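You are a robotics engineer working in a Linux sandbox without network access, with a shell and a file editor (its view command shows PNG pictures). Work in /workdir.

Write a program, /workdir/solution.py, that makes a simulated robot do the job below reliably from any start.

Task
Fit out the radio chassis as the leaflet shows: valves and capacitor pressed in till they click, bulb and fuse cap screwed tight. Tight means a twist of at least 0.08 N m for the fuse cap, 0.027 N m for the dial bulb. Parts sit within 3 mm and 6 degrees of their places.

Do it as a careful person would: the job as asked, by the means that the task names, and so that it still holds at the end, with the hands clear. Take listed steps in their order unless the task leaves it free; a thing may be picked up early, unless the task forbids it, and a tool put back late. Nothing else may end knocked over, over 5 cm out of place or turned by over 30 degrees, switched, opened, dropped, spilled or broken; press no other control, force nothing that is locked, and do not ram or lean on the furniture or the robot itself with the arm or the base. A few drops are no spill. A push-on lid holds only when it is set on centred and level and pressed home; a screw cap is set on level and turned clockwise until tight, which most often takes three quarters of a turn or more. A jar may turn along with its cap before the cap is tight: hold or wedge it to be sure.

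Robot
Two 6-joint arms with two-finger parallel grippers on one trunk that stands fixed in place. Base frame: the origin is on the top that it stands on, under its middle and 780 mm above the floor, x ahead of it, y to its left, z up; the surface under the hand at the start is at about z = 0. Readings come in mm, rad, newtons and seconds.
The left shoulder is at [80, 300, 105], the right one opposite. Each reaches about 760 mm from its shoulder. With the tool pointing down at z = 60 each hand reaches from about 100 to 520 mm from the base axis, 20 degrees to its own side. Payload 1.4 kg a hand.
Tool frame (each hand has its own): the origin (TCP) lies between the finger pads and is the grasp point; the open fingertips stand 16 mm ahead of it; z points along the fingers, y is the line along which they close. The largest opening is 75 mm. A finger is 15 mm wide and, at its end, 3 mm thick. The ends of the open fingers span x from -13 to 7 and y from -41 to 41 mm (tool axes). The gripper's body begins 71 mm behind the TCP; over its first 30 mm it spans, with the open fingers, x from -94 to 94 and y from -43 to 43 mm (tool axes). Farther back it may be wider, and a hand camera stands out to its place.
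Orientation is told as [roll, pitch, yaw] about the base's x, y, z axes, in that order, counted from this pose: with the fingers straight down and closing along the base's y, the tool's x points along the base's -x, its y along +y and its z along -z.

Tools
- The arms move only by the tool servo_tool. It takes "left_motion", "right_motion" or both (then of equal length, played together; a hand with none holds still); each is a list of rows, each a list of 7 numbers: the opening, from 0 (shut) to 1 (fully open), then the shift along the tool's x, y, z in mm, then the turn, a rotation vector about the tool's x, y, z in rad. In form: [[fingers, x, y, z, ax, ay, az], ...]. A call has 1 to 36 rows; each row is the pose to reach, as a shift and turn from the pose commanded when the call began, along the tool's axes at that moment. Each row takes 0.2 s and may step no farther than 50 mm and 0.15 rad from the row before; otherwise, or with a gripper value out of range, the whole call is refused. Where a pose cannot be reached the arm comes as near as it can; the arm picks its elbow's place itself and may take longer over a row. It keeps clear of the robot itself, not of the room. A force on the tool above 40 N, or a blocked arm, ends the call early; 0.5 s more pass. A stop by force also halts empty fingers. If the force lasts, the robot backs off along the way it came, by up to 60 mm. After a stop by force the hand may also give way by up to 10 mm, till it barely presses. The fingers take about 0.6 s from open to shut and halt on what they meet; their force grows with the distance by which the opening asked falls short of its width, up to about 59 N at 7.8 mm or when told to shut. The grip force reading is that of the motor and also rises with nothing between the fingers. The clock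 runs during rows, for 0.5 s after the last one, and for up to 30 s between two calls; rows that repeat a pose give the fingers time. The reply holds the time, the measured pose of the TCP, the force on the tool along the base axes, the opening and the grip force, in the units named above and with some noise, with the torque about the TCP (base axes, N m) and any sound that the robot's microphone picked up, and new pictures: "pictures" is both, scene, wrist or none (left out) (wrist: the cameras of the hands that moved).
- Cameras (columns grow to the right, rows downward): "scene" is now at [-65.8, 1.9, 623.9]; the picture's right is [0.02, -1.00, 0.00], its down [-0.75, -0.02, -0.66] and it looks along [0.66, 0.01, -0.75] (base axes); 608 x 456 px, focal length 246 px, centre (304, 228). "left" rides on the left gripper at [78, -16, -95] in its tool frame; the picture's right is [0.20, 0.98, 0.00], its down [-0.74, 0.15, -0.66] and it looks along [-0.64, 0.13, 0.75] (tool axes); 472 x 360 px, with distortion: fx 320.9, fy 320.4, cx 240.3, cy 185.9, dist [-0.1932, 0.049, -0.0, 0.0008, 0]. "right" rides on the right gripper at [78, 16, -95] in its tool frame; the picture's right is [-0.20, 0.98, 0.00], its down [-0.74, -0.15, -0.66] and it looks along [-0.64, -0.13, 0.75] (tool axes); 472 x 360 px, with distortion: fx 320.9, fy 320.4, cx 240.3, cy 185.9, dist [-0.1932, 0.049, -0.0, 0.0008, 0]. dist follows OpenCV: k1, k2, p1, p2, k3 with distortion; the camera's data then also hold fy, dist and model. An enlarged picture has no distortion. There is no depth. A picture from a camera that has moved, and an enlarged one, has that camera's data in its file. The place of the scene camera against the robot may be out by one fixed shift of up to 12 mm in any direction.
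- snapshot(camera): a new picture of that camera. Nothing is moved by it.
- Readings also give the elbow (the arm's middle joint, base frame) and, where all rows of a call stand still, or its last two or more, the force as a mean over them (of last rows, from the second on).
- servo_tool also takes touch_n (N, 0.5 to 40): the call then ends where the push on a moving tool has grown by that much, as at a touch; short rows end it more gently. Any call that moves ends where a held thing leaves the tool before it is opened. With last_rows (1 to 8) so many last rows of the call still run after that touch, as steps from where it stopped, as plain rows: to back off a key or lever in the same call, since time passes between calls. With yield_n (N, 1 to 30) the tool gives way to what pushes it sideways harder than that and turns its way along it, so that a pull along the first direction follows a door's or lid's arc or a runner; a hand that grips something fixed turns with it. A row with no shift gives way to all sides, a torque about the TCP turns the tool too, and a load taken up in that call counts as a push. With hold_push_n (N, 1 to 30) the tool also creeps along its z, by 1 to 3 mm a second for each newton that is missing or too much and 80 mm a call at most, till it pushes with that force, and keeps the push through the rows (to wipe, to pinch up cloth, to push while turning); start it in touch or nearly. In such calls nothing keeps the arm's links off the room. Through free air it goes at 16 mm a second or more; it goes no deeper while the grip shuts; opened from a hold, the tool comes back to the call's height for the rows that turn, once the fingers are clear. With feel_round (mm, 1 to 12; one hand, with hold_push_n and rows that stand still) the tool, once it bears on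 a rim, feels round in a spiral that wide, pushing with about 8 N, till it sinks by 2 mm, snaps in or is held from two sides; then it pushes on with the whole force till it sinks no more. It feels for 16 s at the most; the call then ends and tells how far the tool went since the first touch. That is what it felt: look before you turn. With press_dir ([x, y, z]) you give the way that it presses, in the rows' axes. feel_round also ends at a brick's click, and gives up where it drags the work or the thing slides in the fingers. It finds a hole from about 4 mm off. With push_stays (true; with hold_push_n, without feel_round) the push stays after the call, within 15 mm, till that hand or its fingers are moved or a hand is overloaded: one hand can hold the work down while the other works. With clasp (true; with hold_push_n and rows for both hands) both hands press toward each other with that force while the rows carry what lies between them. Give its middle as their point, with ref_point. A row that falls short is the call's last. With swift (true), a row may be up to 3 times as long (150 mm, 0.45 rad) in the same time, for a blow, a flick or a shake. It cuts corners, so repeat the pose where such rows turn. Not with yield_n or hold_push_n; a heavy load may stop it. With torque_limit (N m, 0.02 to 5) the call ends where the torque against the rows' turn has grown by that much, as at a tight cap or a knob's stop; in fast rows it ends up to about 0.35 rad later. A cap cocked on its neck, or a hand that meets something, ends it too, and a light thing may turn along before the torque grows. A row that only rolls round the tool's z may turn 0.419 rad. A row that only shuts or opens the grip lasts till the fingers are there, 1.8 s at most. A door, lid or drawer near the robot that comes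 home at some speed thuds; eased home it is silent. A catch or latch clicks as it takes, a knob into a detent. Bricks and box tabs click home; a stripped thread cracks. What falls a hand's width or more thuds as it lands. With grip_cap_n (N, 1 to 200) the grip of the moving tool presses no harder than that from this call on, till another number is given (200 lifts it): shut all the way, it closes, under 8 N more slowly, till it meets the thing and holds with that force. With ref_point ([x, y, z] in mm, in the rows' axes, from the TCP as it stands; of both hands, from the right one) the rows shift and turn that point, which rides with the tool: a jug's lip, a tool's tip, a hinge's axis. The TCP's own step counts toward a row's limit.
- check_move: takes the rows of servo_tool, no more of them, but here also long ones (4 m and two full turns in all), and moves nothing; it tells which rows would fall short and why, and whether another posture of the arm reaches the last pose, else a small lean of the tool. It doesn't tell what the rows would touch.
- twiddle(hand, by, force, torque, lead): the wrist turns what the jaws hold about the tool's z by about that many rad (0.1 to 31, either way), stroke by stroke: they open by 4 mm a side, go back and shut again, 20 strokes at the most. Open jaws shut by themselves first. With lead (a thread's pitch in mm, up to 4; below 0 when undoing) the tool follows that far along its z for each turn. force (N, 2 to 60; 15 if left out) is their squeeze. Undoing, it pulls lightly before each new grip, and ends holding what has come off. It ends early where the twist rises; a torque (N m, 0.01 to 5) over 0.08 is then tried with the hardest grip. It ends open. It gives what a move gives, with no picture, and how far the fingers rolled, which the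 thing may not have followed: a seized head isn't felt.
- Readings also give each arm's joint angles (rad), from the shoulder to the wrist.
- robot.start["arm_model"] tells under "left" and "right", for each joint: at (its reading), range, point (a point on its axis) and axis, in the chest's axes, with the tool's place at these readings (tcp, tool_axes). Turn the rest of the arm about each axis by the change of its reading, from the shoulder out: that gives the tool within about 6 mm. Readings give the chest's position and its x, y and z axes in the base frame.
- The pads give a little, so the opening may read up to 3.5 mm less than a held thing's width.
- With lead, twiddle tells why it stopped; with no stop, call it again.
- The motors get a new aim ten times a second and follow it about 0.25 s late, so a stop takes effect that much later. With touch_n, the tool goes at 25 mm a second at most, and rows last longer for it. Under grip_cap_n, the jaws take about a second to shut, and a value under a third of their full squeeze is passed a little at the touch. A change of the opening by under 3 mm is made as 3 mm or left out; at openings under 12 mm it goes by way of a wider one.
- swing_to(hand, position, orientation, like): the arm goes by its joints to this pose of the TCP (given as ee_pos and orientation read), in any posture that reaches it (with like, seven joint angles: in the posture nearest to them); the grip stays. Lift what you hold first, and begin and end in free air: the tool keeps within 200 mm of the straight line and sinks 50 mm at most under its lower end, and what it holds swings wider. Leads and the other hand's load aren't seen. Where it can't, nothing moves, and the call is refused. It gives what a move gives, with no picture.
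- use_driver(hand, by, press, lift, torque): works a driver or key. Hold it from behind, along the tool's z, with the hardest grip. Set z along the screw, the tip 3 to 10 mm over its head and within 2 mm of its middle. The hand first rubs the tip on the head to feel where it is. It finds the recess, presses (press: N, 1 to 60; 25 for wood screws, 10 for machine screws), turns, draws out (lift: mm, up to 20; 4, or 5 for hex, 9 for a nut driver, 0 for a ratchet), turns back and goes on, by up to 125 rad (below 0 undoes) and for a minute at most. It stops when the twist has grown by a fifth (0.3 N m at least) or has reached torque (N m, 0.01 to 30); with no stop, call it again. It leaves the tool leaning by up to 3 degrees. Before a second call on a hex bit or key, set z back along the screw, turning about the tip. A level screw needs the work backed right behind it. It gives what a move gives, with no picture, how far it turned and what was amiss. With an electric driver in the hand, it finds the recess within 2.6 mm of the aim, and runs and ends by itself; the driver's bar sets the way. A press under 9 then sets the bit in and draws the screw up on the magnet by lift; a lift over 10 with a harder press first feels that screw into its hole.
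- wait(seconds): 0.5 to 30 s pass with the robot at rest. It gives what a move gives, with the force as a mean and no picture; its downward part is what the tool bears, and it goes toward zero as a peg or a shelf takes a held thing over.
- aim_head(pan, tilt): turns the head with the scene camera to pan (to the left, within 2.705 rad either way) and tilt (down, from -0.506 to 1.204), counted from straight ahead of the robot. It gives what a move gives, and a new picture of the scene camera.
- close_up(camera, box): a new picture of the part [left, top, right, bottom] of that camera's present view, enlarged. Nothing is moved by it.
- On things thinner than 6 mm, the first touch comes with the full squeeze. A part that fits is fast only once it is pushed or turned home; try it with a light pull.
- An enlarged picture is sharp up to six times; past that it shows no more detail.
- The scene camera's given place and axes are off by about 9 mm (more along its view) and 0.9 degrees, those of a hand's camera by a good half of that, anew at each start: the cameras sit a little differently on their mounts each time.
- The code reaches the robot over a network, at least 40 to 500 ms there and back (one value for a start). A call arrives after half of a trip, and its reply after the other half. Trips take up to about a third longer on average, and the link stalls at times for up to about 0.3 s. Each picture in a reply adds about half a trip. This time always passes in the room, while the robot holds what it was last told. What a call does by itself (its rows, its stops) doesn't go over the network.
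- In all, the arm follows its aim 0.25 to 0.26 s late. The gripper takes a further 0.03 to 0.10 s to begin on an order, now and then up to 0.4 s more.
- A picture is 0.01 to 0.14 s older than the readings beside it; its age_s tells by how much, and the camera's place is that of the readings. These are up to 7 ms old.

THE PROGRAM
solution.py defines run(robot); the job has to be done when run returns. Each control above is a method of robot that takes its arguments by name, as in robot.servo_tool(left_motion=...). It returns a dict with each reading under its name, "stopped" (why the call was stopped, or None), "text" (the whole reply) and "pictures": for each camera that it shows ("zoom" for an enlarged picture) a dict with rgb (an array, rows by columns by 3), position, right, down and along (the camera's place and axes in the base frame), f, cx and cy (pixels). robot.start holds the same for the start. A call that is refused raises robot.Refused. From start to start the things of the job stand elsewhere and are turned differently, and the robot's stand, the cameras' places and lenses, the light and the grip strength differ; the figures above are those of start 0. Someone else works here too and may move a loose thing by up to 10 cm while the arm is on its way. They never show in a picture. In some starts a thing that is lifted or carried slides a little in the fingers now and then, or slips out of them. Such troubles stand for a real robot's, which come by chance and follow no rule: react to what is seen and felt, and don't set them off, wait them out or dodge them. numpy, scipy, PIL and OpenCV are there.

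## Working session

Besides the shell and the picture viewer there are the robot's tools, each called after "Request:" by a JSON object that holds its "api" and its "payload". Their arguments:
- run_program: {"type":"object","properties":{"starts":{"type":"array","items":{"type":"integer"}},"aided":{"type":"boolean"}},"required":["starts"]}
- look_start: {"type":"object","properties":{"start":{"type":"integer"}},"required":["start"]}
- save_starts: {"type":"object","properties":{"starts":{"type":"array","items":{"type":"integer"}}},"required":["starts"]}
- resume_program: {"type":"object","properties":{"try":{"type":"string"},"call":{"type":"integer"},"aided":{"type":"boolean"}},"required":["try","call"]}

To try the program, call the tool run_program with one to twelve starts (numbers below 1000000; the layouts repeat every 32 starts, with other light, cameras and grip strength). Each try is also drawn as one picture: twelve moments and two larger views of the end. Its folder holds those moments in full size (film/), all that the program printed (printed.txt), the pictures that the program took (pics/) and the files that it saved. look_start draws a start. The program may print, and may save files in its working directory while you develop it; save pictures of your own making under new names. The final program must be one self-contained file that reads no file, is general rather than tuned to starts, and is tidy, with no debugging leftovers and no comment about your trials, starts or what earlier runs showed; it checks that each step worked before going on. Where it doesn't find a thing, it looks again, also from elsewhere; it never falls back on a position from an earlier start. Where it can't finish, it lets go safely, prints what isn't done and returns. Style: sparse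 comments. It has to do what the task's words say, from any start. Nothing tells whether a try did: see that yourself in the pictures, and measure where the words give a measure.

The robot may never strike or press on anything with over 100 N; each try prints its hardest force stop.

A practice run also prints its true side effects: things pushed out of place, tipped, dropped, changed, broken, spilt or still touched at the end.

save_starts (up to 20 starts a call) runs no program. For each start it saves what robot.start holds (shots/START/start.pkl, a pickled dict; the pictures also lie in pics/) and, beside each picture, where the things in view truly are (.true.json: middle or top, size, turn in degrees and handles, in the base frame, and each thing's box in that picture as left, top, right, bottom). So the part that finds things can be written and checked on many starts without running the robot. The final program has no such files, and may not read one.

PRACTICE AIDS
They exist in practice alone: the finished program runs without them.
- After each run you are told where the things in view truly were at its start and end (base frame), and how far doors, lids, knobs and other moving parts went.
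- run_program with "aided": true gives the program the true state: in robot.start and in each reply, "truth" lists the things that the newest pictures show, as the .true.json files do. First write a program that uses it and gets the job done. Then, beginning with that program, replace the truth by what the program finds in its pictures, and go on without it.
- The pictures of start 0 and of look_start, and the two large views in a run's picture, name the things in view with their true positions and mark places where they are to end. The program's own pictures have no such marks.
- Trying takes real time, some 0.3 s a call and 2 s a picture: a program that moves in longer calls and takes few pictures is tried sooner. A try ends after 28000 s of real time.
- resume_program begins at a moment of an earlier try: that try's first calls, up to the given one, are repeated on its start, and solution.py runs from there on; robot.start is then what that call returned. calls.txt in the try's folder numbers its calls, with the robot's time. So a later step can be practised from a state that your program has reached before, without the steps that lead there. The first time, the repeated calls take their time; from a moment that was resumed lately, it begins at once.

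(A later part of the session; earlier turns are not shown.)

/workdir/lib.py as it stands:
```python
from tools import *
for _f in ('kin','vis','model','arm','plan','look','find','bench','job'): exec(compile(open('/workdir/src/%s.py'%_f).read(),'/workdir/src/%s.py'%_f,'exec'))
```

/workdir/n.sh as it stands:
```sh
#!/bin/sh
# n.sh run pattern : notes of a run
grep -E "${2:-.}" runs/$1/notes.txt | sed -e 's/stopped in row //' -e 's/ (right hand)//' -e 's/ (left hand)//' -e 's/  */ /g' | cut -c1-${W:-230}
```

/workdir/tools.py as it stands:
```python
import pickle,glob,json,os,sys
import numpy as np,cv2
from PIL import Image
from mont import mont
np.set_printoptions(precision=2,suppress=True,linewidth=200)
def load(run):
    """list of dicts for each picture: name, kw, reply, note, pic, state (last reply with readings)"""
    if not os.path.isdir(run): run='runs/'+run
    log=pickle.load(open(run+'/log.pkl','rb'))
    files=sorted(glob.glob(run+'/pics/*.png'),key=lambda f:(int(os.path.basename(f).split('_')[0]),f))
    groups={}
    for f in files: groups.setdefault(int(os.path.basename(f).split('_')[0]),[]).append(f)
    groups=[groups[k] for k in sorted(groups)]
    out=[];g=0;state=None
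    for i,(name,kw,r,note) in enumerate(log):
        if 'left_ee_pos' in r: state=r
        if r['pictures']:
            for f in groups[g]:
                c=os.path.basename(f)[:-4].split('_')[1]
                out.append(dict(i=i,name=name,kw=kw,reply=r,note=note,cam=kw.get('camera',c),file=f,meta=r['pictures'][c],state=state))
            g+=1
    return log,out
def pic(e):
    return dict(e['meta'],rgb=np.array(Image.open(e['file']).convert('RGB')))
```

```bash
cd /workdir && for s in 32 33 34; do echo == $s; W=200 ./n.sh 015_start$s '^[0-9]+ (move|confirm|hold|TROUBLE|FAILED|DONE|missed|EXAM|NOT|press|sink)'; done
```

```text
== 32
86 move fuse right level 0 cost 4.3 tilt 20 for fuse
88 confirm fuse 0.79 108 flip 3.24 moved [-0.13 0.16 -0.51] 0.37
93 hold 0.78 74 slid [-0.35 0.21 -0.08] 0.14 | F [-0.2, 0.9, -2.3] M [0.09, 0.0, 0.01] o 11.8 g 59 
95 hold 0.79 73 slid [-0.39 -0.21 0.54] 0.56 | F [-2.3, 0.4, -1.5] M [-0.07, 0.0, -0.06] o 11.8 g 59 
97 hold 0.81 74 slid [-0.25 0.01 0.19] 0.69 | F [-2.3, 0.4, -1.5] M [-0.07, 0.0, -0.06] o 11.8 g 59 
100 hold 0.8 74 slid [-0.02 -0.01 -0.01] 0.34 | F [-3.8, -2.2, -1.1] M [-0.01, -0.06, 0.06] o 11.8 g 59 
106 hold 0.79 56 slid [ 0.28 -0.08 -0.34] 0.39 | F [-4.8, -2.6, -0.6] M [-0.02, -0.09, -0.02] o 11.8 g 59 
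107 sink 7 [1.38 0.41 5.17] | F [1.6, 1.3, 14.0] M [-0.09, 0.0, -0.13] o 11.8 g 59 
109 hold 0.84 33 slid [ 3.02 0.16 -1.68] 5.72 | F [1.6, 1.3, 14.0] M [-0.09, 0.0, -0.13] o 11.8 g 59 
110 sink 11 [-1.85 -1.2 -1.27] | F [-0.2, 0.1, 16.1] M [-0.09, -0.14, -0.23] o 11.8 g 60 
112 hold 0.81 24 slid [ 0.15 -0. -0.13] 0.14 | F [-0.2, 0.1, 16.1] M [-0.09, -0.14, -0.23] o 11.8 g 60 
117 EXAMINE 0.84 59 [ 0.15 0.03 -0.99] [-0.01 0. ] true [ 0. 0.9 -0.5] 20.0 1
117 DONE fuse fuse t 233 real 778 cpu 163 MB 310
120 move fuse cap right level 0 cost 0.3 tilt 20 for fuse
122 confirm fuse cap 0.92 121 flip -19.18 moved [ 2.14 -0.3 -0.08] 0.41
127 hold 0.9 77 slid [-0.57 -0.24 -0.23] 0.41 | F [0.0, 0.7, -2.8] M [0.11, -0.06, 0.06] o 25.7 g 59 
129 hold 0.83 77 slid [-0.04 -0.04 0.08] 0.07 | F [-6.9, -2.9, -3.3] M [0.0, -0.04, 0.04] o 25.7 g 59 
131 hold 0.83 77 slid [-0.19 -0.04 0.18] 0.08 | F [-6.9, -2.9, -3.3] M [0.0, -0.04, 0.04] o 25.7 g 59 
135 hold 0.85 76 slid [ 0.13 0.07 -0.16] 0.03 | F [1.6, 0.8, 1.8] M [-0.01, 0.02, 0.05] o 25.7 g 59 
141 hold 0.81 77 slid [-0.09 0.03 -0.02] 0.31 | F [2.0, 0.8, 6.6] M [-0.07, 0.05, 0.0] o 25.7 g 59 
146 EXAMINE 0.84 120 [ 0.6 0.55 16.06] [-0.02 -0.01] true [-1. 0.9 17.5] 139.0 0
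218 EXAMINE 0.89 121 [0.24 0.77 9.97] [-0. -0.02] true [-1. 0.9 11.5] 143.0 0
218 DONE fuse cap fuse t 432 real 1141 cpu 170 MB 310
221 move large valve left level 0 cost 0.2 tilt 20 for large valve
223 confirm large valve 0.6 530 flip -150.04 moved [-1.18 -0.31 -1.69] 0.51
228 hold 0.61 504 slid [-0.64 1.17 -0.7 ] 1.17 | F [-0.4, 0.7, -3.2] M [0.01, -0.02, 0.02] o 37.5 g 58 
230 hold 0.6 506 slid [0.09 0.01 0.14] 0.11 | F [2.5, -0.9, 2.8] M [0.02, 0.05, -0.02] o 37.5 g 60 
232 hold 0.61 506 slid [-0.14 -0.07 0.13] 0.12 | F [2.5, -0.9, 2.8] M [0.02, 0.05, -0.02] o 37.5 g 60 
235 hold 0.61 506 slid [ 0.1 0.03 -0.37] 0.12 | F [3.9, -2.6, 1.5] M [0.02, 0.03, -0.02] o 37.5 g 59 
241 hold 0.58 465 slid [ 0.04 -0.09 0.12] 0.15 | F [1.2, -0.9, 8.0] M [0.04, 0.18, 0.01] o 37.5 g 59 
242 sink 4 [ 0.4 -0.83 0.41] | F [-7.0, 5.4, 2.5] M [0.01, 0.03, -0.02] o 37.5 g 59 
244 hold 0.58 465 slid [ 0.12 -0.04 -0.05] 0.11 | F [-7.0, 5.4, 2.5] M [0.01, 0.03, -0.02] o 37.5 g 59 
245 press 18 [-2.22 0.94 57.12] | F [-5.0, 3.9, 16.0] M [0.18, 0.28, 0.03] o 37.5 g 59 
246 press 24 [-2.31 1.04 55.06] | F [-4.2, 3.6, 23.9] M [0.04, 0.27, 0.03] o 37.5 g 59 heard: snap
251 EXAMINE 0.56 488 [-0.41 0.16 -0.1 ] [0. 0.] true [-0.9 -0.2 0. ] -107.0 0
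251 DONE large valve large valve t 486 real 1239 cpu 179 MB 310
== 33
85 move fuse right level 2 cost 18.2 tilt 110 for fuse
87 confirm fuse 0.84 108 flip -1.63 moved [-1.49 -0.89 2.09] 1.06
92 hold 0.84 71 slid [ 0.12 0.03 -0.01] 0.14 | F [0.7, -0.2, -2.4] M [0.0, -0.06, 0.02] o 11.6 g 51 
94 hold 0.86 70 slid [-0.07 -0.01 0.02] 0.13 | F [1.0, -0.5, -1.5] M [0.02, 0.04, 0.08] o 11.6 g 51 
99 move fuse left level 1 cost 9.7 tilt 70 for fuse
103 confirm fuse 0.84 88 flip 2.0 moved [-0.94 0.4 1.07] 0.95
108 hold 0.79 75 slid [ 0.87 0.03 -0.05] 1.62 | F [0.2, -0.4, -2.2] M [-0.04, 0.0, -0.04] o 11.8 g 51 
111 hold 0.76 75 slid [ 0.16 0.12 -0.15] 0.91 | F [-1.6, 4.3, 0.3] M [0.07, 0.04, 0.0] o 11.8 g 51 
116 move fuse right level 0 cost 2.4 tilt 10 for fuse
120 confirm fuse 0.78 96 flip 1.85 moved [-1.17 -1.02 -0.51] 0.27
125 hold 0.8 69 slid [-0.18 -0.08 -0.05] 0.89 | F [1.8, -0.1, -0.9] M [-0.02, -0.03, 0.02] o 11.8 g 51 
127 hold 0.73 69 slid [-0.18 -0. 0.11] 0.33 | F [-6.2, -1.5, -3.0] M [-0.07, -0.03, 0.03] o 11.8 g 51 
129 hold 0.72 69 slid [-0.06 0.07 0.03] 0.11 | F [-6.2, -1.5, -3.0] M [-0.07, -0.03, 0.03] o 11.8 g 51 
132 hold 0.75 69 slid [ 0.23 0.04 -0.2 ] 0.25 | F [-1.2, 0.0, 0.7] M [-0.01, -0.02, 0.0] o 11.8 g 51 
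138 hold 0.78 51 slid [ 0.13 -0.11 -0.15] 0.15 | F [4.4, 0.6, 8.3] M [-0.03, 0.06, 0.01] o 11.8 g 51 
139 sink 7 [0.95 0.67 5.96] | F [-1.4, -0.4, 8.5] M [-0.04, -0.05, -0.11] o 11.8 g 51 
141 hold 0.73 29 slid [-0.4 -0.01 0.11] 0.41 | F [-1.4, -0.4, 8.5] M [-0.04, -0.05, -0.11] o 11.8 g 51 
142 sink 11 [ 1.36 0.12 -2.03] | F [1.0, 0.6, 16.5] M [-0.07, -0.08, -0.21] o 11.8 g 51 
144 hold 0.69 24 slid [-0.23 -0.09 0.18] 0.35 | F [1.0, 0.6, 16.5] M [-0.07, -0.08, -0.21] o 11.8 g 51 
149 EXAMINE 0.85 59 [ 0.1 -0.24 -1.02] [-0.01 -0. ] true [-1. 0.9 -0.5] -159.0 179
149 DONE fuse fuse t 293 real 878 cpu 179 MB 300
152 move fuse cap right level 0 cost 0.9 tilt 20 for fuse
154 confirm fuse cap 0.88 121 flip -16.45 moved [ 1.01 -3.46 -0.21] 0.63
159 hold 0.85 77 slid [-0.32 -0.31 -0.61] 0.44 | F [-1.7, 1.5, -3.4] M [-0.04, -0.02, -0.05] o 25.3 g 51 
161 hold 0.83 76 slid [ 0.06 0.09 -0.06] 0.08 | F [-5.3, -0.5, -1.2] M [-0.03, -0.03, -0.06] o 25.3 g 52 
163 hold 0.84 76 slid [-0.09 -0.02 0.13] 0.1 | F [-5.3, -0.5, -1.2] M [-0.03, -0.03, -0.06] o 25.3 g 52 
167 hold 0.84 76 slid [-0.01 -0.04 -0.05] 0.21 | F [2.8, 1.2, 1.5] M [0.01, 0.03, -0.02] o 25.3 g 51 
173 hold 0.8 76 slid [ 0.11 -0.02 -0.2 ] 0.05 | F [-2.0, -1.3, 2.8] M [-0.01, 0.01, 0.03] o 25.3 g 51 
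176 hold 0.77 76 slid [ 0.03 -0.06 -0.02] 0.28 | F [-1.3, -1.1, 4.2] M [-0.02, -0.02, 0.02] o 25.3 g 51 
181 EXAMINE 0.84 120 [ 0.73 0.16 16.12] [-0.01 -0. ] true [-1. 0.9 17.5] 1.0 0
253 EXAMINE 0.9 120 [ 0.27 0.53 10.11] [-0. -0.02] true [-1. 0.9 11.5] 2.0 0
253 DONE fuse cap fuse t 502 real 1325 cpu 186 MB 300
256 move copper coil right level 0 cost 0.4 tilt 20 for copper coil
258 confirm copper coil 0.92 152 flip -6.35 moved [ 1.37 -0.75 -0.22] 0.48
263 hold 0.93 112 slid [ 0.33 -0.27 -0.18] 0.29 | F [-0.4, 0.1, -2.6] M [0.0, -0.04, 0.01] o 25.3 g 51 
265 hold 0.92 112 slid [0.23 0. 0.05] 0.43 | F [-1.1, 0.1, 0.2] M [0.02, 0.04, 0.03] o 25.3 g 51 
267 hold 0.91 112 slid [ 0.08 -0.02 0.02] 0.27 | F [-1.1, 0.1, 0.2] M [0.02, 0.04, 0.03] o 25.3 g 51 
270 hold 0.9 112 slid [-0.29 -0.03 0.05] 0.41 | F [-0.6, 1.2, 2.4] M [0.01, 0.05, -0.01] o 25.3 g 51 
276 hold 0.91 70 slid [ 0.25 0.14 -0.05] 0.27 | F [0.9, 0.4, 4.8] M [-0.07, 0.1, 0.01] o 25.1 g 51 
277 sink 4 [ 0.36 -0.1 -0.74] | F [-2.9, -1.7, 1.8] M [-0.01, 0.02, -0.03] o 25.1 g 51 
279 hold 0.91 70 slid [ 0.12 -0.01 -0.08] 0.13 | F [-2.9, -1.7, 1.8] M [-0.01, 0.02, -0.03] o 25.1 g 51 
284 EXAMINE 0.88 110 [-0.12 0.48 -0.92] [ 0.01 -0.01] true [-0.5 0.3 -0.5] 1.0 0
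284 DONE copper coil copper coil t 548 real 1409 cpu 191 MB 300
== 34
83 move capacitor right level 1 cost 4.6 tilt -48 for capacitor
85 confirm capacitor 0.86 246 flip -64.74 moved [-2.48 -2.18 -0.71] 2.31
90 hold 0.86 141 slid [-1.67 0.01 0.92] 0.32 | F [-2.8, 2.2, -1.9] M [0.02, -0.06, 0.03] o 28.8 g 59 
93 hold 0.85 141 slid [-0.81 -0.04 1.01] 0.16 | F [-0.7, -0.1, 1.1] M [0.0, 0.02, -0.03] o 28.8 g 59 
98 move capacitor right level 0 cost 0.1 tilt 20 for capacitor
101 confirm capacitor 0.8 254 flip -56.83 moved [3.44 0.24 4.34] 0.7
106 hold 0.78 195 slid [-0.23 0.33 -0.55] 0.96 | F [1.0, -0.1, -2.7] M [0.04, 0.01, 0.07] o 28.8 g 59 
108 hold 0.82 195 slid [ 0.19 0.09 -0.18] 0.06 | F [-1.8, -2.1, -1.8] M [0.01, -0.02, 0.06] o 28.8 g 59 
110 hold 0.8 196 slid [-0.09 -0.04 0.01] 0.08 | F [-1.8, -2.1, -1.8] M [0.01, -0.02, 0.06] o 28.8 g 59 
113 hold 0.82 196 slid [0.33 0.07 0.09] 0.44 | F [-5.3, -4.5, -3.4] M [0.05, -0.02, 0.08] o 28.8 g 59 
119 hold 0.82 195 slid [0.29 0.08 0.07] 0.29 | F [1.7, 0.7, 8.4] M [-0.06, 0.08, -0.02] o 28.8 g 59 
122 hold 0.83 195 slid [ 0.09 0.02 -0.04] 0.01 | F [-1.5, -1.5, 1.8] M [-0.01, 0.0, 0.0] o 28.8 g 59 
125 hold 0.84 160 slid [-0.73 -0.12 0.12] 0.75 | F [-1.3, -0.3, 2.6] M [0.04, 0.05, -0.03] o 28.8 g 59 
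126 sink 4 [0.11 0. 0.35] | F [3.7, 1.7, 9.7] M [-0.06, 0.18, -0.01] o 28.8 g 58 
128 hold 0.84 160 slid [-0.16 -0.1 -0.09] 0.25 | F [3.7, 1.7, 9.7] M [-0.06, 0.18, -0.01] o 28.8 g 58 
129 press 18 [-2.75 -1.43 52.72] | F [-0.5, 0.2, 19.3] M [-0.08, 0.17, -0.04] o 28.8 g 60 
130 press 24 [-2.27 -0.49 51.11] | F [-5.4, -2.8, 20.7] M [0.15, 0.18, 0.05] o 28.8 g 59 heard: snap
135 EXAMINE 0.81 218 [ 0.04 0.02 -0.53] [0. 0.] true [-0.9 0.2 -0.5] -65.0 0
135 DONE capacitor capacitor t 310 real 914 cpu 171 MB 301
138 move red valve right level 2 cost 7.3 tilt -90 for red valve
140 confirm red valve 0.75 179 flip -99.31 moved [-0.16 1.07 1.26] 0.21
145 hold 0.77 171 slid [-0.36 -0.47 -0.15] 0.5 | F [-0.2, -0.1, -3.1] M [0.04, -0.03, 0.0] o 30.4 g 60 
148 hold 0.76 171 slid [ 0.14 -0.16 -0.16] 0.2 | F [2.8, 3.7, 0.5] M [-0.04, 0.03, -0.04] o 30.4 g 59 
153 move red valve right level 1 cost 3.5 tilt -48 for red valve
155 confirm red valve 0.76 134 flip -67.34 moved [2.18 0.49 2.42] 3.32
160 hold 0.74 115 slid [ 0.14 -0.08 -0.27] 0.43 | F [0.1, 3.0, 0.1] M [-0.03, -0.03, -0.03] o 30.7 g 59 
163 hold 0.63 115 slid [-0.39 0.06 0.4 ] 0.2 | F [1.9, 1.8, -0.8] M [0.06, -0.02, -0.02] o 30.7 g 59 
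168 move red valve right level 0 cost 0.1 tilt 20 for red valve
171 confirm red valve 0.84 184 flip -124.22 moved [1.07 0.68 2.66] 0.66
176 hold 0.83 164 slid [-0.27 0.29 -1.39] 1.65 | F [1.5, -0.2, -2.8] M [0.02, -0.02, -0.01] o 30.4 g 59 
178 hold 0.82 164 slid [ 0.15 0.11 -0.09] 0.09 | F [-4.3, -2.3, -2.9] M [0.04, -0.01, 0.08] o 30.4 g 59 
180 hold 0.82 164 slid [ 0.04 -0.01 -0.07] 0.1 | F [-4.3, -2.3, -2.9] M [0.04, -0.01, 0.08] o 30.4 g 59 
183 hold 0.83 164 slid [-0.01 0.02 -0.02] 0.07 | F [0.0, 0.9, 1.6] M [-0.01, 0.03, 0.03] o 30.4 g 59 
189 hold 0.84 130 slid [ 0.17 -0.03 0.1 ] 0.65 | F [0.6, 0.0, 6.0] M [0.02, 0.07, 0.04] o 30.4 g 59 
190 sink 4 [0.66 0.15 0.27] | F [1.0, 1.5, 10.6] M [0.0, 0.15, 0.02] o 30.4 g 59 
192 hold 0.85 130 slid [0.08 0.01 0.04] 0.19 | F [1.0, 1.5, 10.6] M [0.0, 0.15, 0.02] o 30.4 g 59 
193 press 18 [ 0.1 -0.46 50.74] | F [-2.0, -0.2, 20.1] M [0.03, 0.24, 0.01] o 30.4 g 59 
194 press 24 [-0.82 -0.28 49.12] | F [-3.9, -0.4, 23.9] M [-0.02, 0.17, 0.07] o 30.4 g 59 heard: snap
199 EXAMINE 0.78 145 [ 0.1 0.3 -0.81] [ 0.01 -0. ] true [-0.9 0.6 0. ] -83.0 0
199 DONE red valve red valve t 433 real 1096 cpu 181 MB 301
202 move silver coil left level 0 cost 0.4 tilt 20 for silver coil
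204 confirm silver coil 0.82 152 flip -5.23 moved [-0.32 -0.47 -1.46] 0.19
209 hold 0.85 110 slid [-0.4 0.49 -0.59] 0.41 | F [0.1, 0.9, -2.7] M [0.0, -0.03, 0.0] o 25.1 g 59 
211 hold 0.89 107 slid [ 0.1 -0.1 -0.09] 0.16 | F [0.5, -0.2, 1.9] M [0.06, 0.01, 0.04] o 25.1 g 59 
213 hold 0.89 107 slid [-0.08 -0.1 0.08] 0.5 | F [0.5, -0.2, 1.9] M [0.06, 0.01, 0.04] o 25.1 g 59 
216 hold 0.89 108 slid [ 0.01 -0.09 -0.05] 0.11 | F [-1.6, 0.2, 0.6] M [0.06, 0.0, 0.06] o 25.1 g 59 
222 hold 0.86 66 slid [ 0.09 -0.21 -0.05] 0.2 | F [-1.0, 0.3, 3.4] M [0.06, 0.04, 0.01] o 25.1 g 59 
223 sink 4 [-0.54 0.04 -0.45] | F [1.7, -1.1, 8.3] M [0.13, 0.13, -0.04] o 25.1 g 60 
225 hold 0.88 66 slid [ 0.08 -0.06 -0.03] 0.25 | F [1.7, -1.1, 8.3] M [0.13, 0.13, -0.04] o 25.1 g 60 
230 EXAMINE 0.85 110 [ 0.22 0.11 -0.37] [0. 0.] true [ 0.5 -0.4 -0.5] -90.0 0
230 DONE silver coil silver coil t 491 real 1194 cpu 188 MB 301
```

```bash
cd /workdir && ./py mont.py tmp/m1.png 3 1 runs/015_start35/d0102_confirm.jpg runs/015_start35/d0146_confirm.jpg runs/015_start35/d0151_hold.jpg runs/015_start36/d0089_confirm.jpg runs/015_start36/d0091_confirm.jpg runs/015_start36/d0138_hold.jpg runs/015_start36/d0142_hold.jpg runs/015_start38/d0108_confirm.jpg runs/015_start38/d0167_confirm.jpg; cat mont.py
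```

```text
import sys
from PIL import Image, ImageDraw
def mont(files,out,cols=2,scale=1.0,label=True):
    ims=[Image.open(f).convert('RGB') if isinstance(f,str) else Image.fromarray(f) for f in files]
    ims=[i.resize((int(i.width*scale),int(i.height*scale)),Image.LANCZOS) for i in ims]
    w=max(i.width for i in ims);h=max(i.height for i in ims)
    rows=(len(ims)+cols-1)//cols
    M=Image.new('RGB',(w*cols,h*rows))
    for k,i in enumerate(ims):
        M.paste(i,((k%cols)*w,(k//cols)*h))
        if label and isinstance(files[k],str): ImageDraw.Draw(M).text(((k%cols)*w+3,(k//cols)*h+3),files[k][-32:],fill=(0,255,0))
    M.save(out)
if __name__=='__main__':
    mont(sys.argv[4:],sys.argv[1],int(sys.argv[2]),float(sys.argv[3]))
```

View /workdir/tmp/m1.png

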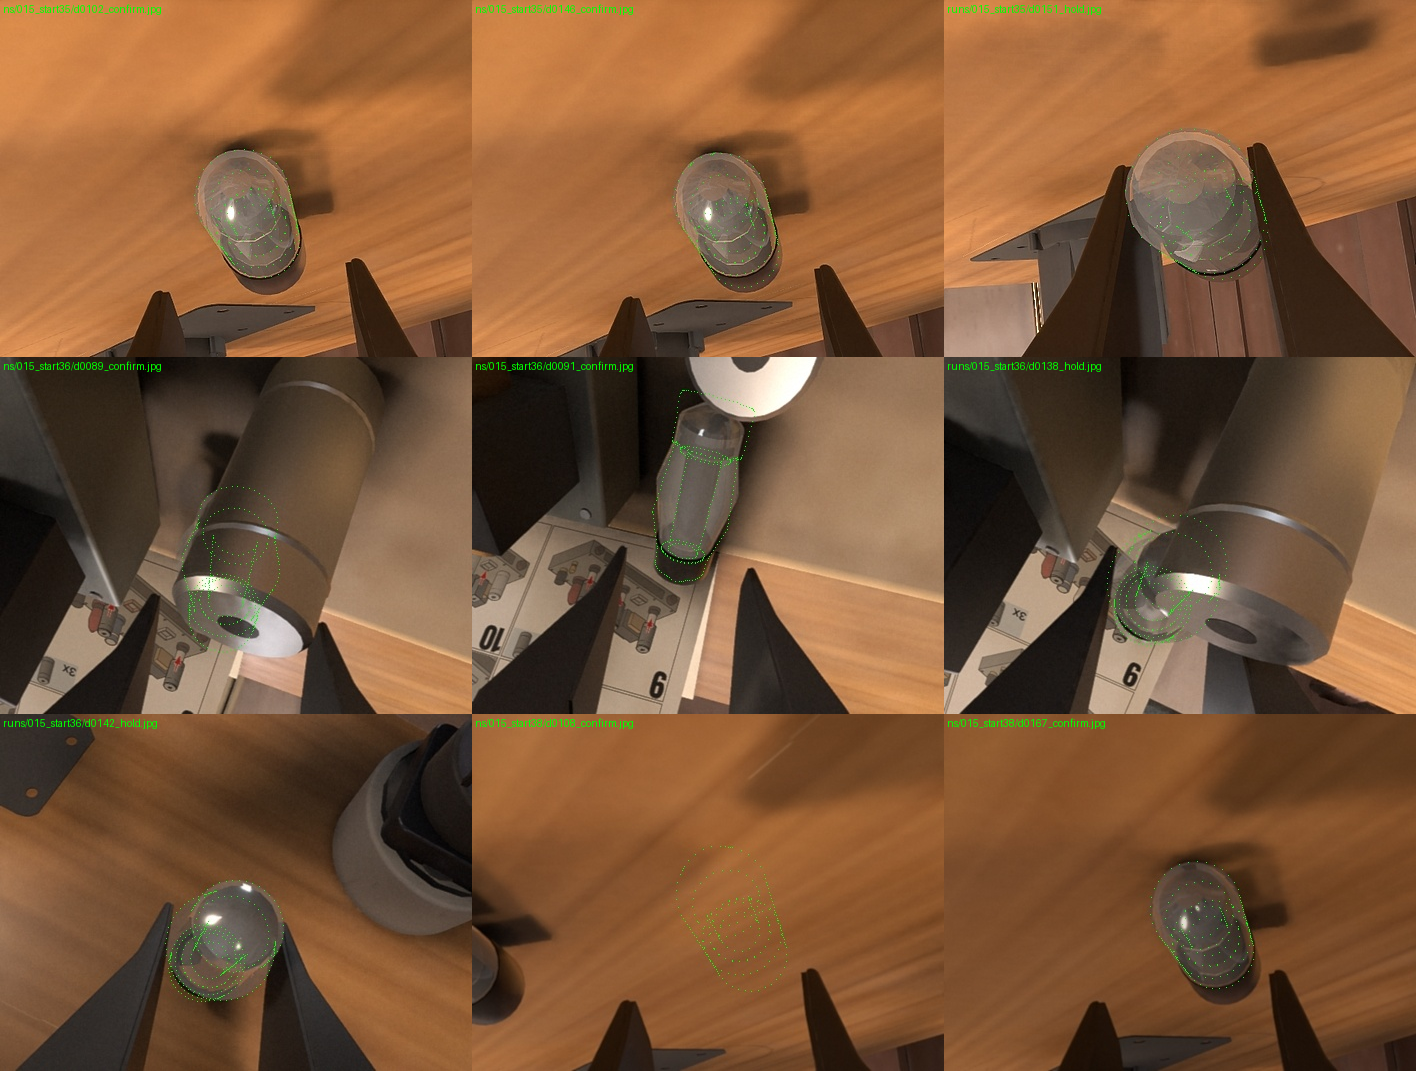

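```bash
cd /workdir && ls runs/015_start35/pics | tail -8; W=420 ./n.sh 015_start38 'survey' | tr ';' '\n' | grep -E 'survey|small'; python3 - <<'E'
import cv2, numpy as np, glob
ims=[]
for r,n,c in [('015_start35',146,(250,220)),('015_start35',151,(250,205)),('015_start36',142,(228,230)),('015_start38',215,(250,205))]:
    f=sorted(glob.glob('runs/%s/pics/*%d_zoom.png'%(r,n))); print(f)
    im=cv2.imread(f[0]); x,y=c
    ims.append(cv2.resize(im[y-90:y+90,x-90:x+90],None,fx=3.5,fy=3.5,interpolation=cv2.INTER_CUBIC))
cv2.imwrite('tmp/m2.png',np.vstack([np.hstack(ims[:2]),np.hstack(ims[2:])]))
E
```

```text
177_zoom.json
177_zoom.png
182_zoom.json
182_zoom.png
187_zoom.json
187_zoom.png
190_zoom.json
190_zoom.png
87 survey 14 silver coil 0.04 [ -0. 421. 14.] [ 0.3 0.9 -0. ]
 small valve 0.00 [-133. 154. 16.] [1. 0.1 0.2]
 small valve 0.00 [-38. 412. 11.] [ 0.4 -0.9 -0. ]
150 survey 14 silver coil 0.08 [ -1. 422. 14.] [ 0.4 0.9 -0. ]
 small valve 0.04 [-38. 412. 12.] [ 0.4 -0.9 0. ]
207 survey 14 bulb 0.06 [ 78. -366. 16.] [ 0.9 0.3 -0. ]
 small valve 0.01 [-38. 412. 11.] [ 0.4 -0.9 0. ]
 small valve -0.00 [-132. 154
[]Traceback (most recent call last):
  File "<stdin>", line 5, in <module>
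IndexError: list index out of range
```

```bash
cd /workdir && cat data.py | head -60; tail -5 runs/015_start35/calls.txt; cat runs/015_start35/pics/190_zoom.json | head -30; ls runs/015_start35; W=1500 ./n.sh 015_start38 'survey' | tr ';' '\n' | grep -E 'survey|small'
```

```text
from lib import *
NAMES={'dial bulb':BULB,'fuse cartridge':FUSE,'blue capacitor':CAPACITOR,**{k.name:k for k in KINDS}}
def survey(run):
    log,pics=load(run);extra=pickle.load(open('runs/%s/extra.pkl'%run,'rb'));by={e['i']:e for e in pics}
    views=[]
    for n,tag,k in extra:
        if tag in('scene','left','right'):
            v=View(pic(by[n]));v.T=k['T'];v.tag=tag;v.n=n
            bl=[FINGER[0],FINGER[0],FINGER[1],FINGER[1],PALM]*2;v.covers=list(zip(bl,k['covers']));v.camera=tag;views.append(v)
    cy=[o['centre'][1] for o in log[0][2]['truth'] if o['name']=='radio chassis'][0];th={}
    for l in log:
        for o in l[2].get('truth') or []:
            if o['name'] in NAMES:th[o['name'],tuple(o['centre'])]=o
    truth=[(NAMES[o['name']],np.array(o['centre'])-[390.3,cy,0],o['tilt'],o['yaw']) for o in th.values()]
    return views[:2],views[2:11],views[11:],truth
def img(v):return np.clip(v.rgb,0,255).astype(np.uint8).copy()
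def draw(im,v,kind,T,col=(0,255,0)):
    P,_=kind.contour(apply(inv(T),v.T[:3,3]),2)
    for u in v.project(apply(T,P)):cv2.circle(im,tuple(np.round(u).astype(int).tolist()),0,col,-1)
def crop(v,c,half,size=120,im=None):
    u=v.project(c);s=v.f/np.linalg.norm(c-v.T[:3,3])*half
    M=np.array([[size/2/s,0,size/2-u[0]*size/2/s],[0,size/2/s,size/2-u[1]*size/2/s]])
    return cv2.warpAffine(img(v) if im is None else im,M,(size,size),flags=cv2.INTER_LINEAR)
def sees(v,c,border=15):
    return v.shows(v.project(c),border) and apply(inv(v.T),c)[2]>50 and not hidden(c[None],v.T[:3,3],list(v.covers)+[(b,np.eye(4)) for b in CHASSIS],2)[0]
def ready(run):
    ov,hi,hand,truth=survey(run);gt=[(NAMES[n],T) for n,T in pickle.load(open('runs/%s/gt.pkl'%run,'rb'))] if os.path.exists('runs/%s/gt.pkl'%run) else None
    locate(ov+hi,[3,2,1],(4,.006),marks=landmarks)
    for v in hand:locate([v],[3,2,1],(2,.005),marks=landmarks)
    for cam in('scene','left','right'):
        vs=[v for v in ov+hand if v.tag==cam];h=board_hue(vs)
        for v in vs:prepare(v,h)
    return ov,hi,hand,truth,gt
154 349.9 s servo_tool
155 350.1 s close_up
156 352.3 s servo_tool
157 353.3 s servo_tool
158 353.5 s close_up
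{"position": [152.8, 53.3, 207.5], "right": [0.5862, 0.7999, -0.1283], "down": [0.7915, -0.5992, -0.12], "along": [-0.1729, -0.0312, -0.9845], "f": 728.3, "cx": 232.6, "cy": 227.4, "age_s": 0.095}calls.txt
d0086_confirm.jpg
d0091_hold.jpg
d0093_hold.jpg
d0102_confirm.jpg
d0146_confirm.jpg
d0151_hold.jpg
d0155_hold.jpg
d0158_hold.jpg
extra.pkl
film
film.png
log.pkl
notes.txt
pics
printed.txt
solution.py
87 survey 14 silver coil 0.04 [ -0. 421. 14.] [ 0.3 0.9 -0. ]
 small valve 0.00 [-133. 154. 16.] [1. 0.1 0.2]
 small valve 0.00 [-38. 412. 11.] [ 0.4 -0.9 -0. ]
 small valve -0.04 [-164. 368. 10.] [ 0.4 0.9 -0.1]
150 survey 14 silver coil 0.08 [ -1. 422. 14.] [ 0.4 0.9 -0. ]
 small valve 0.04 [-38. 412. 12.] [ 0.4 -0.9 0. ]
 small valve -0.03 [-133. 155. 15.] [1. 0.1 0.2]
 small valve -0.00 [-172. 33. 11.] [ 0.6 -0.8 0. ]
207 survey 14 bulb 0.06 [ 78. -366. 16.] [ 0.9 0.3 -0. ]
 small valve 0.01 [-38. 412. 11.] [ 0.4 -0.9 0. ]
 small valve -0.00 [-132. 154. 17.] [1. 0.1 0.2]
 small valve 0.02 [-240. 35. 11.] [ 0.7 -0.7 -0. ]
```

```bash
cd /workdir && cat lib.py | head -60; python3 - <<'E'
import pickle,numpy as np
np.set_printoptions(precision=1,suppress=True,linewidth=200)
log=pickle.load(open('runs/015_start38/log.pkl','rb'))
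for n,l in enumerate(log):
    if 96<=n<=170:
        t=l[2].get('truth') or []
        s=[(o['centre'],o['yaw'],o.get('tilt')) for o in t if o['name']=='small valve' and o['centre'][0]<240 and o['centre'][1]<100]
        if s and l[2].get('pictures'): print(n,l[0],l[2]['time_s'],s)
print([o['centre'] for o in log[0][2]['truth'] if o['name']=='radio chassis'])
for n in range(99,108): print(n, log[n][2]['time_s'], log[n][2]['left_ee_pos'], log[n][2]['left_opening'],log[n][2]['left_contact_force'])
E
```

```text
from tools import *
for _f in ('kin','vis','model','arm','plan','look','find','bench','job'): exec(compile(open('/workdir/src/%s.py'%_f).read(),'/workdir/src/%s.py'%_f,'exec'))Traceback (most recent call last):
  File "<stdin>", line 8, in <module>
KeyError: 'time_s'
```

```bash
cd /workdir && cat tools.py | head -40; python3 - <<'E'
import pickle,numpy as np
np.set_printoptions(precision=1,suppress=True,linewidth=200)
log=pickle.load(open('runs/015_start38/log.pkl','rb'))
for n,l in enumerate(log):
    if 96<=n<=170:
        t=l[2].get('truth') or []
        s=[(o['centre'],o['yaw'],o.get('tilt')) for o in t if o['name']=='small valve' and o['centre'][0]<240 and o['centre'][1]<100]
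        if s and l[2].get('pictures'): print(n,l[0],s)
print([o['centre'] for o in log[0][2]['truth'] if o['name']=='radio chassis'])
for n in range(99,108): print(n, log[n][0], *[log[n][2].get(k) for k in ('time_s','left_ee_pos','left_opening','left_contact_force')])
E
```

```text
import pickle,glob,json,os,sys
import numpy as np,cv2
from PIL import Image
from mont import mont
np.set_printoptions(precision=2,suppress=True,linewidth=200)
def load(run):
    """list of dicts for each picture: name, kw, reply, note, pic, state (last reply with readings)"""
    if not os.path.isdir(run): run='runs/'+run
    log=pickle.load(open(run+'/log.pkl','rb'))
    files=sorted(glob.glob(run+'/pics/*.png'),key=lambda f:(int(os.path.basename(f).split('_')[0]),f))
    groups={}
    for f in files: groups.setdefault(int(os.path.basename(f).split('_')[0]),[]).append(f)
    groups=[groups[k] for k in sorted(groups)]
    out=[];g=0;state=None
    for i,(name,kw,r,note) in enumerate(log):
        if 'left_ee_pos' in r: state=r
        if r['pictures']:
            for f in groups[g]:
                c=os.path.basename(f)[:-4].split('_')[1]
                out.append(dict(i=i,name=name,kw=kw,reply=r,note=note,cam=kw.get('camera',c),file=f,meta=r['pictures'][c],state=state))
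            g+=1
    return log,out
def pic(e):
    return dict(e['meta'],rgb=np.array(Image.open(e['file']).convert('RGB')))
99 close_up [([151.0, 21.0, 39.0], -138.0, 90)]
108 close_up [([219.0, 53.0, 11.0], -141.0, 91)]
111 close_up [([219.0, 53.0, 11.0], -141.0, 91)]
112 close_up [([219.0, 53.0, 11.0], -141.0, 91)]
114 close_up [([219.0, 53.0, 11.0], -141.0, 91)]
116 close_up [([219.0, 53.0, 11.0], -141.0, 91)]
118 close_up [([219.0, 53.0, 11.0], -141.0, 91)]
120 close_up [([219.0, 53.0, 11.0], -141.0, 91)]
122 close_up [([219.0, 53.0, 11.0], -141.0, 91)]
124 close_up [([219.0, 53.0, 11.0], -141.0, 91)]
126 close_up [([219.0, 53.0, 11.0], -141.0, 91)]
128 close_up [([219.0, 53.0, 11.0], -141.0, 91)]
133 close_up [([219.0, 53.0, 11.0], -141.0, 91)]
135 close_up [([219.0, 53.0, 11.0], -141.0, 91)]
137 close_up [([219.0, 53.0, 11.0], -141.0, 91)]
140 close_up [([219.0, 53.0, 11.0], -141.0, 91)]
142 close_up [([219.0, 53.0, 11.0], -141.0, 91)]
144 close_up [([219.0, 53.0, 11.0], -141.0, 91)]
146 close_up [([219.0, 53.0, 11.0], -141.0, 91)]
148 close_up [([219.0, 53.0, 11.0], -141.0, 91)]
153 close_up [([219.0, 53.0, 11.0], -141.0, 91)]
158 close_up [([221.0, 54.0, 37.0], -140.0, 91)]
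160 close_up [([149.0, 56.0, 40.0], -135.0, 91)]
167 close_up [([152.0, 55.0, 11.0], -136.0, 91)]
170 close_up [([152.0, 55.0, 11.0], -136.0, 91)]
[[384.0, 20.0, 59.0]]
99 close_up None None None None
100 servo_tool 242.4 [155.1, 4.5, 30.0] 19.9 [-0.9, 1.0, 1.2]
101 servo_tool 244.3 [155.8, 4.8, 20.4] 19.9 [-0.3, -0.3, 1.6]
102 servo_tool 246.2 [155.8, 4.8, 19.8] 19.9 [-0.7, -1.4, 5.3]
103 servo_tool 247.9 [155.6, 5.1, 18.9] 28.9 [0.7, 0.4, 1.5]
104 servo_tool 250.6 [155.7, 4.4, 66.2] 28.9 [0.3, -0.7, -2.7]
105 servo_tool 255.7 [283.8, 387.8, 322.2] 28.9 [0.9, -1.0, -0.2]
106 servo_tool 259.5 [283.5, 388.3, 322.1] 28.9 [1.0, -0.6, 0.6]
107 servo_tool 263.0 [283.5, 388.3, 322.1] 28.9 [1.0, -0.4, 1.3]
```

```bash
cd /workdir && cat > tmp/v.py <<'E'
from data import *
ims=[]
for r,n,c in [('015_start35',146,(250,220)),('015_start35',151,(250,205)),('015_start36',142,(228,230)),('015_start38',215,(250,205)),('015_start38',96,(236,180)),('015_start38',158,(236,180))]:
    log,pics=load(r);by={e['i']:e for e in pics}
    im=cv2.imread(by[n]['file']); x,y=c
    ims.append(cv2.resize(im[y-90:y+90,x-90:x+90],(500,500),interpolation=cv2.INTER_CUBIC) if len(ims)<4 else cv2.resize(im[:,56:416],(500,500)))
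cv2.imwrite('tmp/m2.png',np.vstack([np.hstack(ims[:3]),np.hstack(ims[3:])]))
E
PYTHONPATH=. ./py tmp/v.py
```

```text
Traceback (most recent call last):
  File "/workdir/tmp/v.py", line 1, in <module>
    from data import *
  File "/workdir/data.py", line 1, in <module>
    from lib import *
  File "/workdir/lib.py", line 1, in <module>
    from tools import *
  File "/workdir/tools.py", line 2, in <module>
    import numpy as np,cv2
ModuleNotFoundError: No module named 'cv2'
```

```bash
cd /workdir && cat py; env | grep -i python; cp tmp/v.py v.py; ./py v.py
```

```text
#!/bin/sh
cd /workdir; OMP_NUM_THREADS=1 OPENBLAS_NUM_THREADS=1 PYTHONPATH=/workdir:$PYTHONPATH exec python3 "$@"
PYTHONDONTWRITEBYTECODE=1
```

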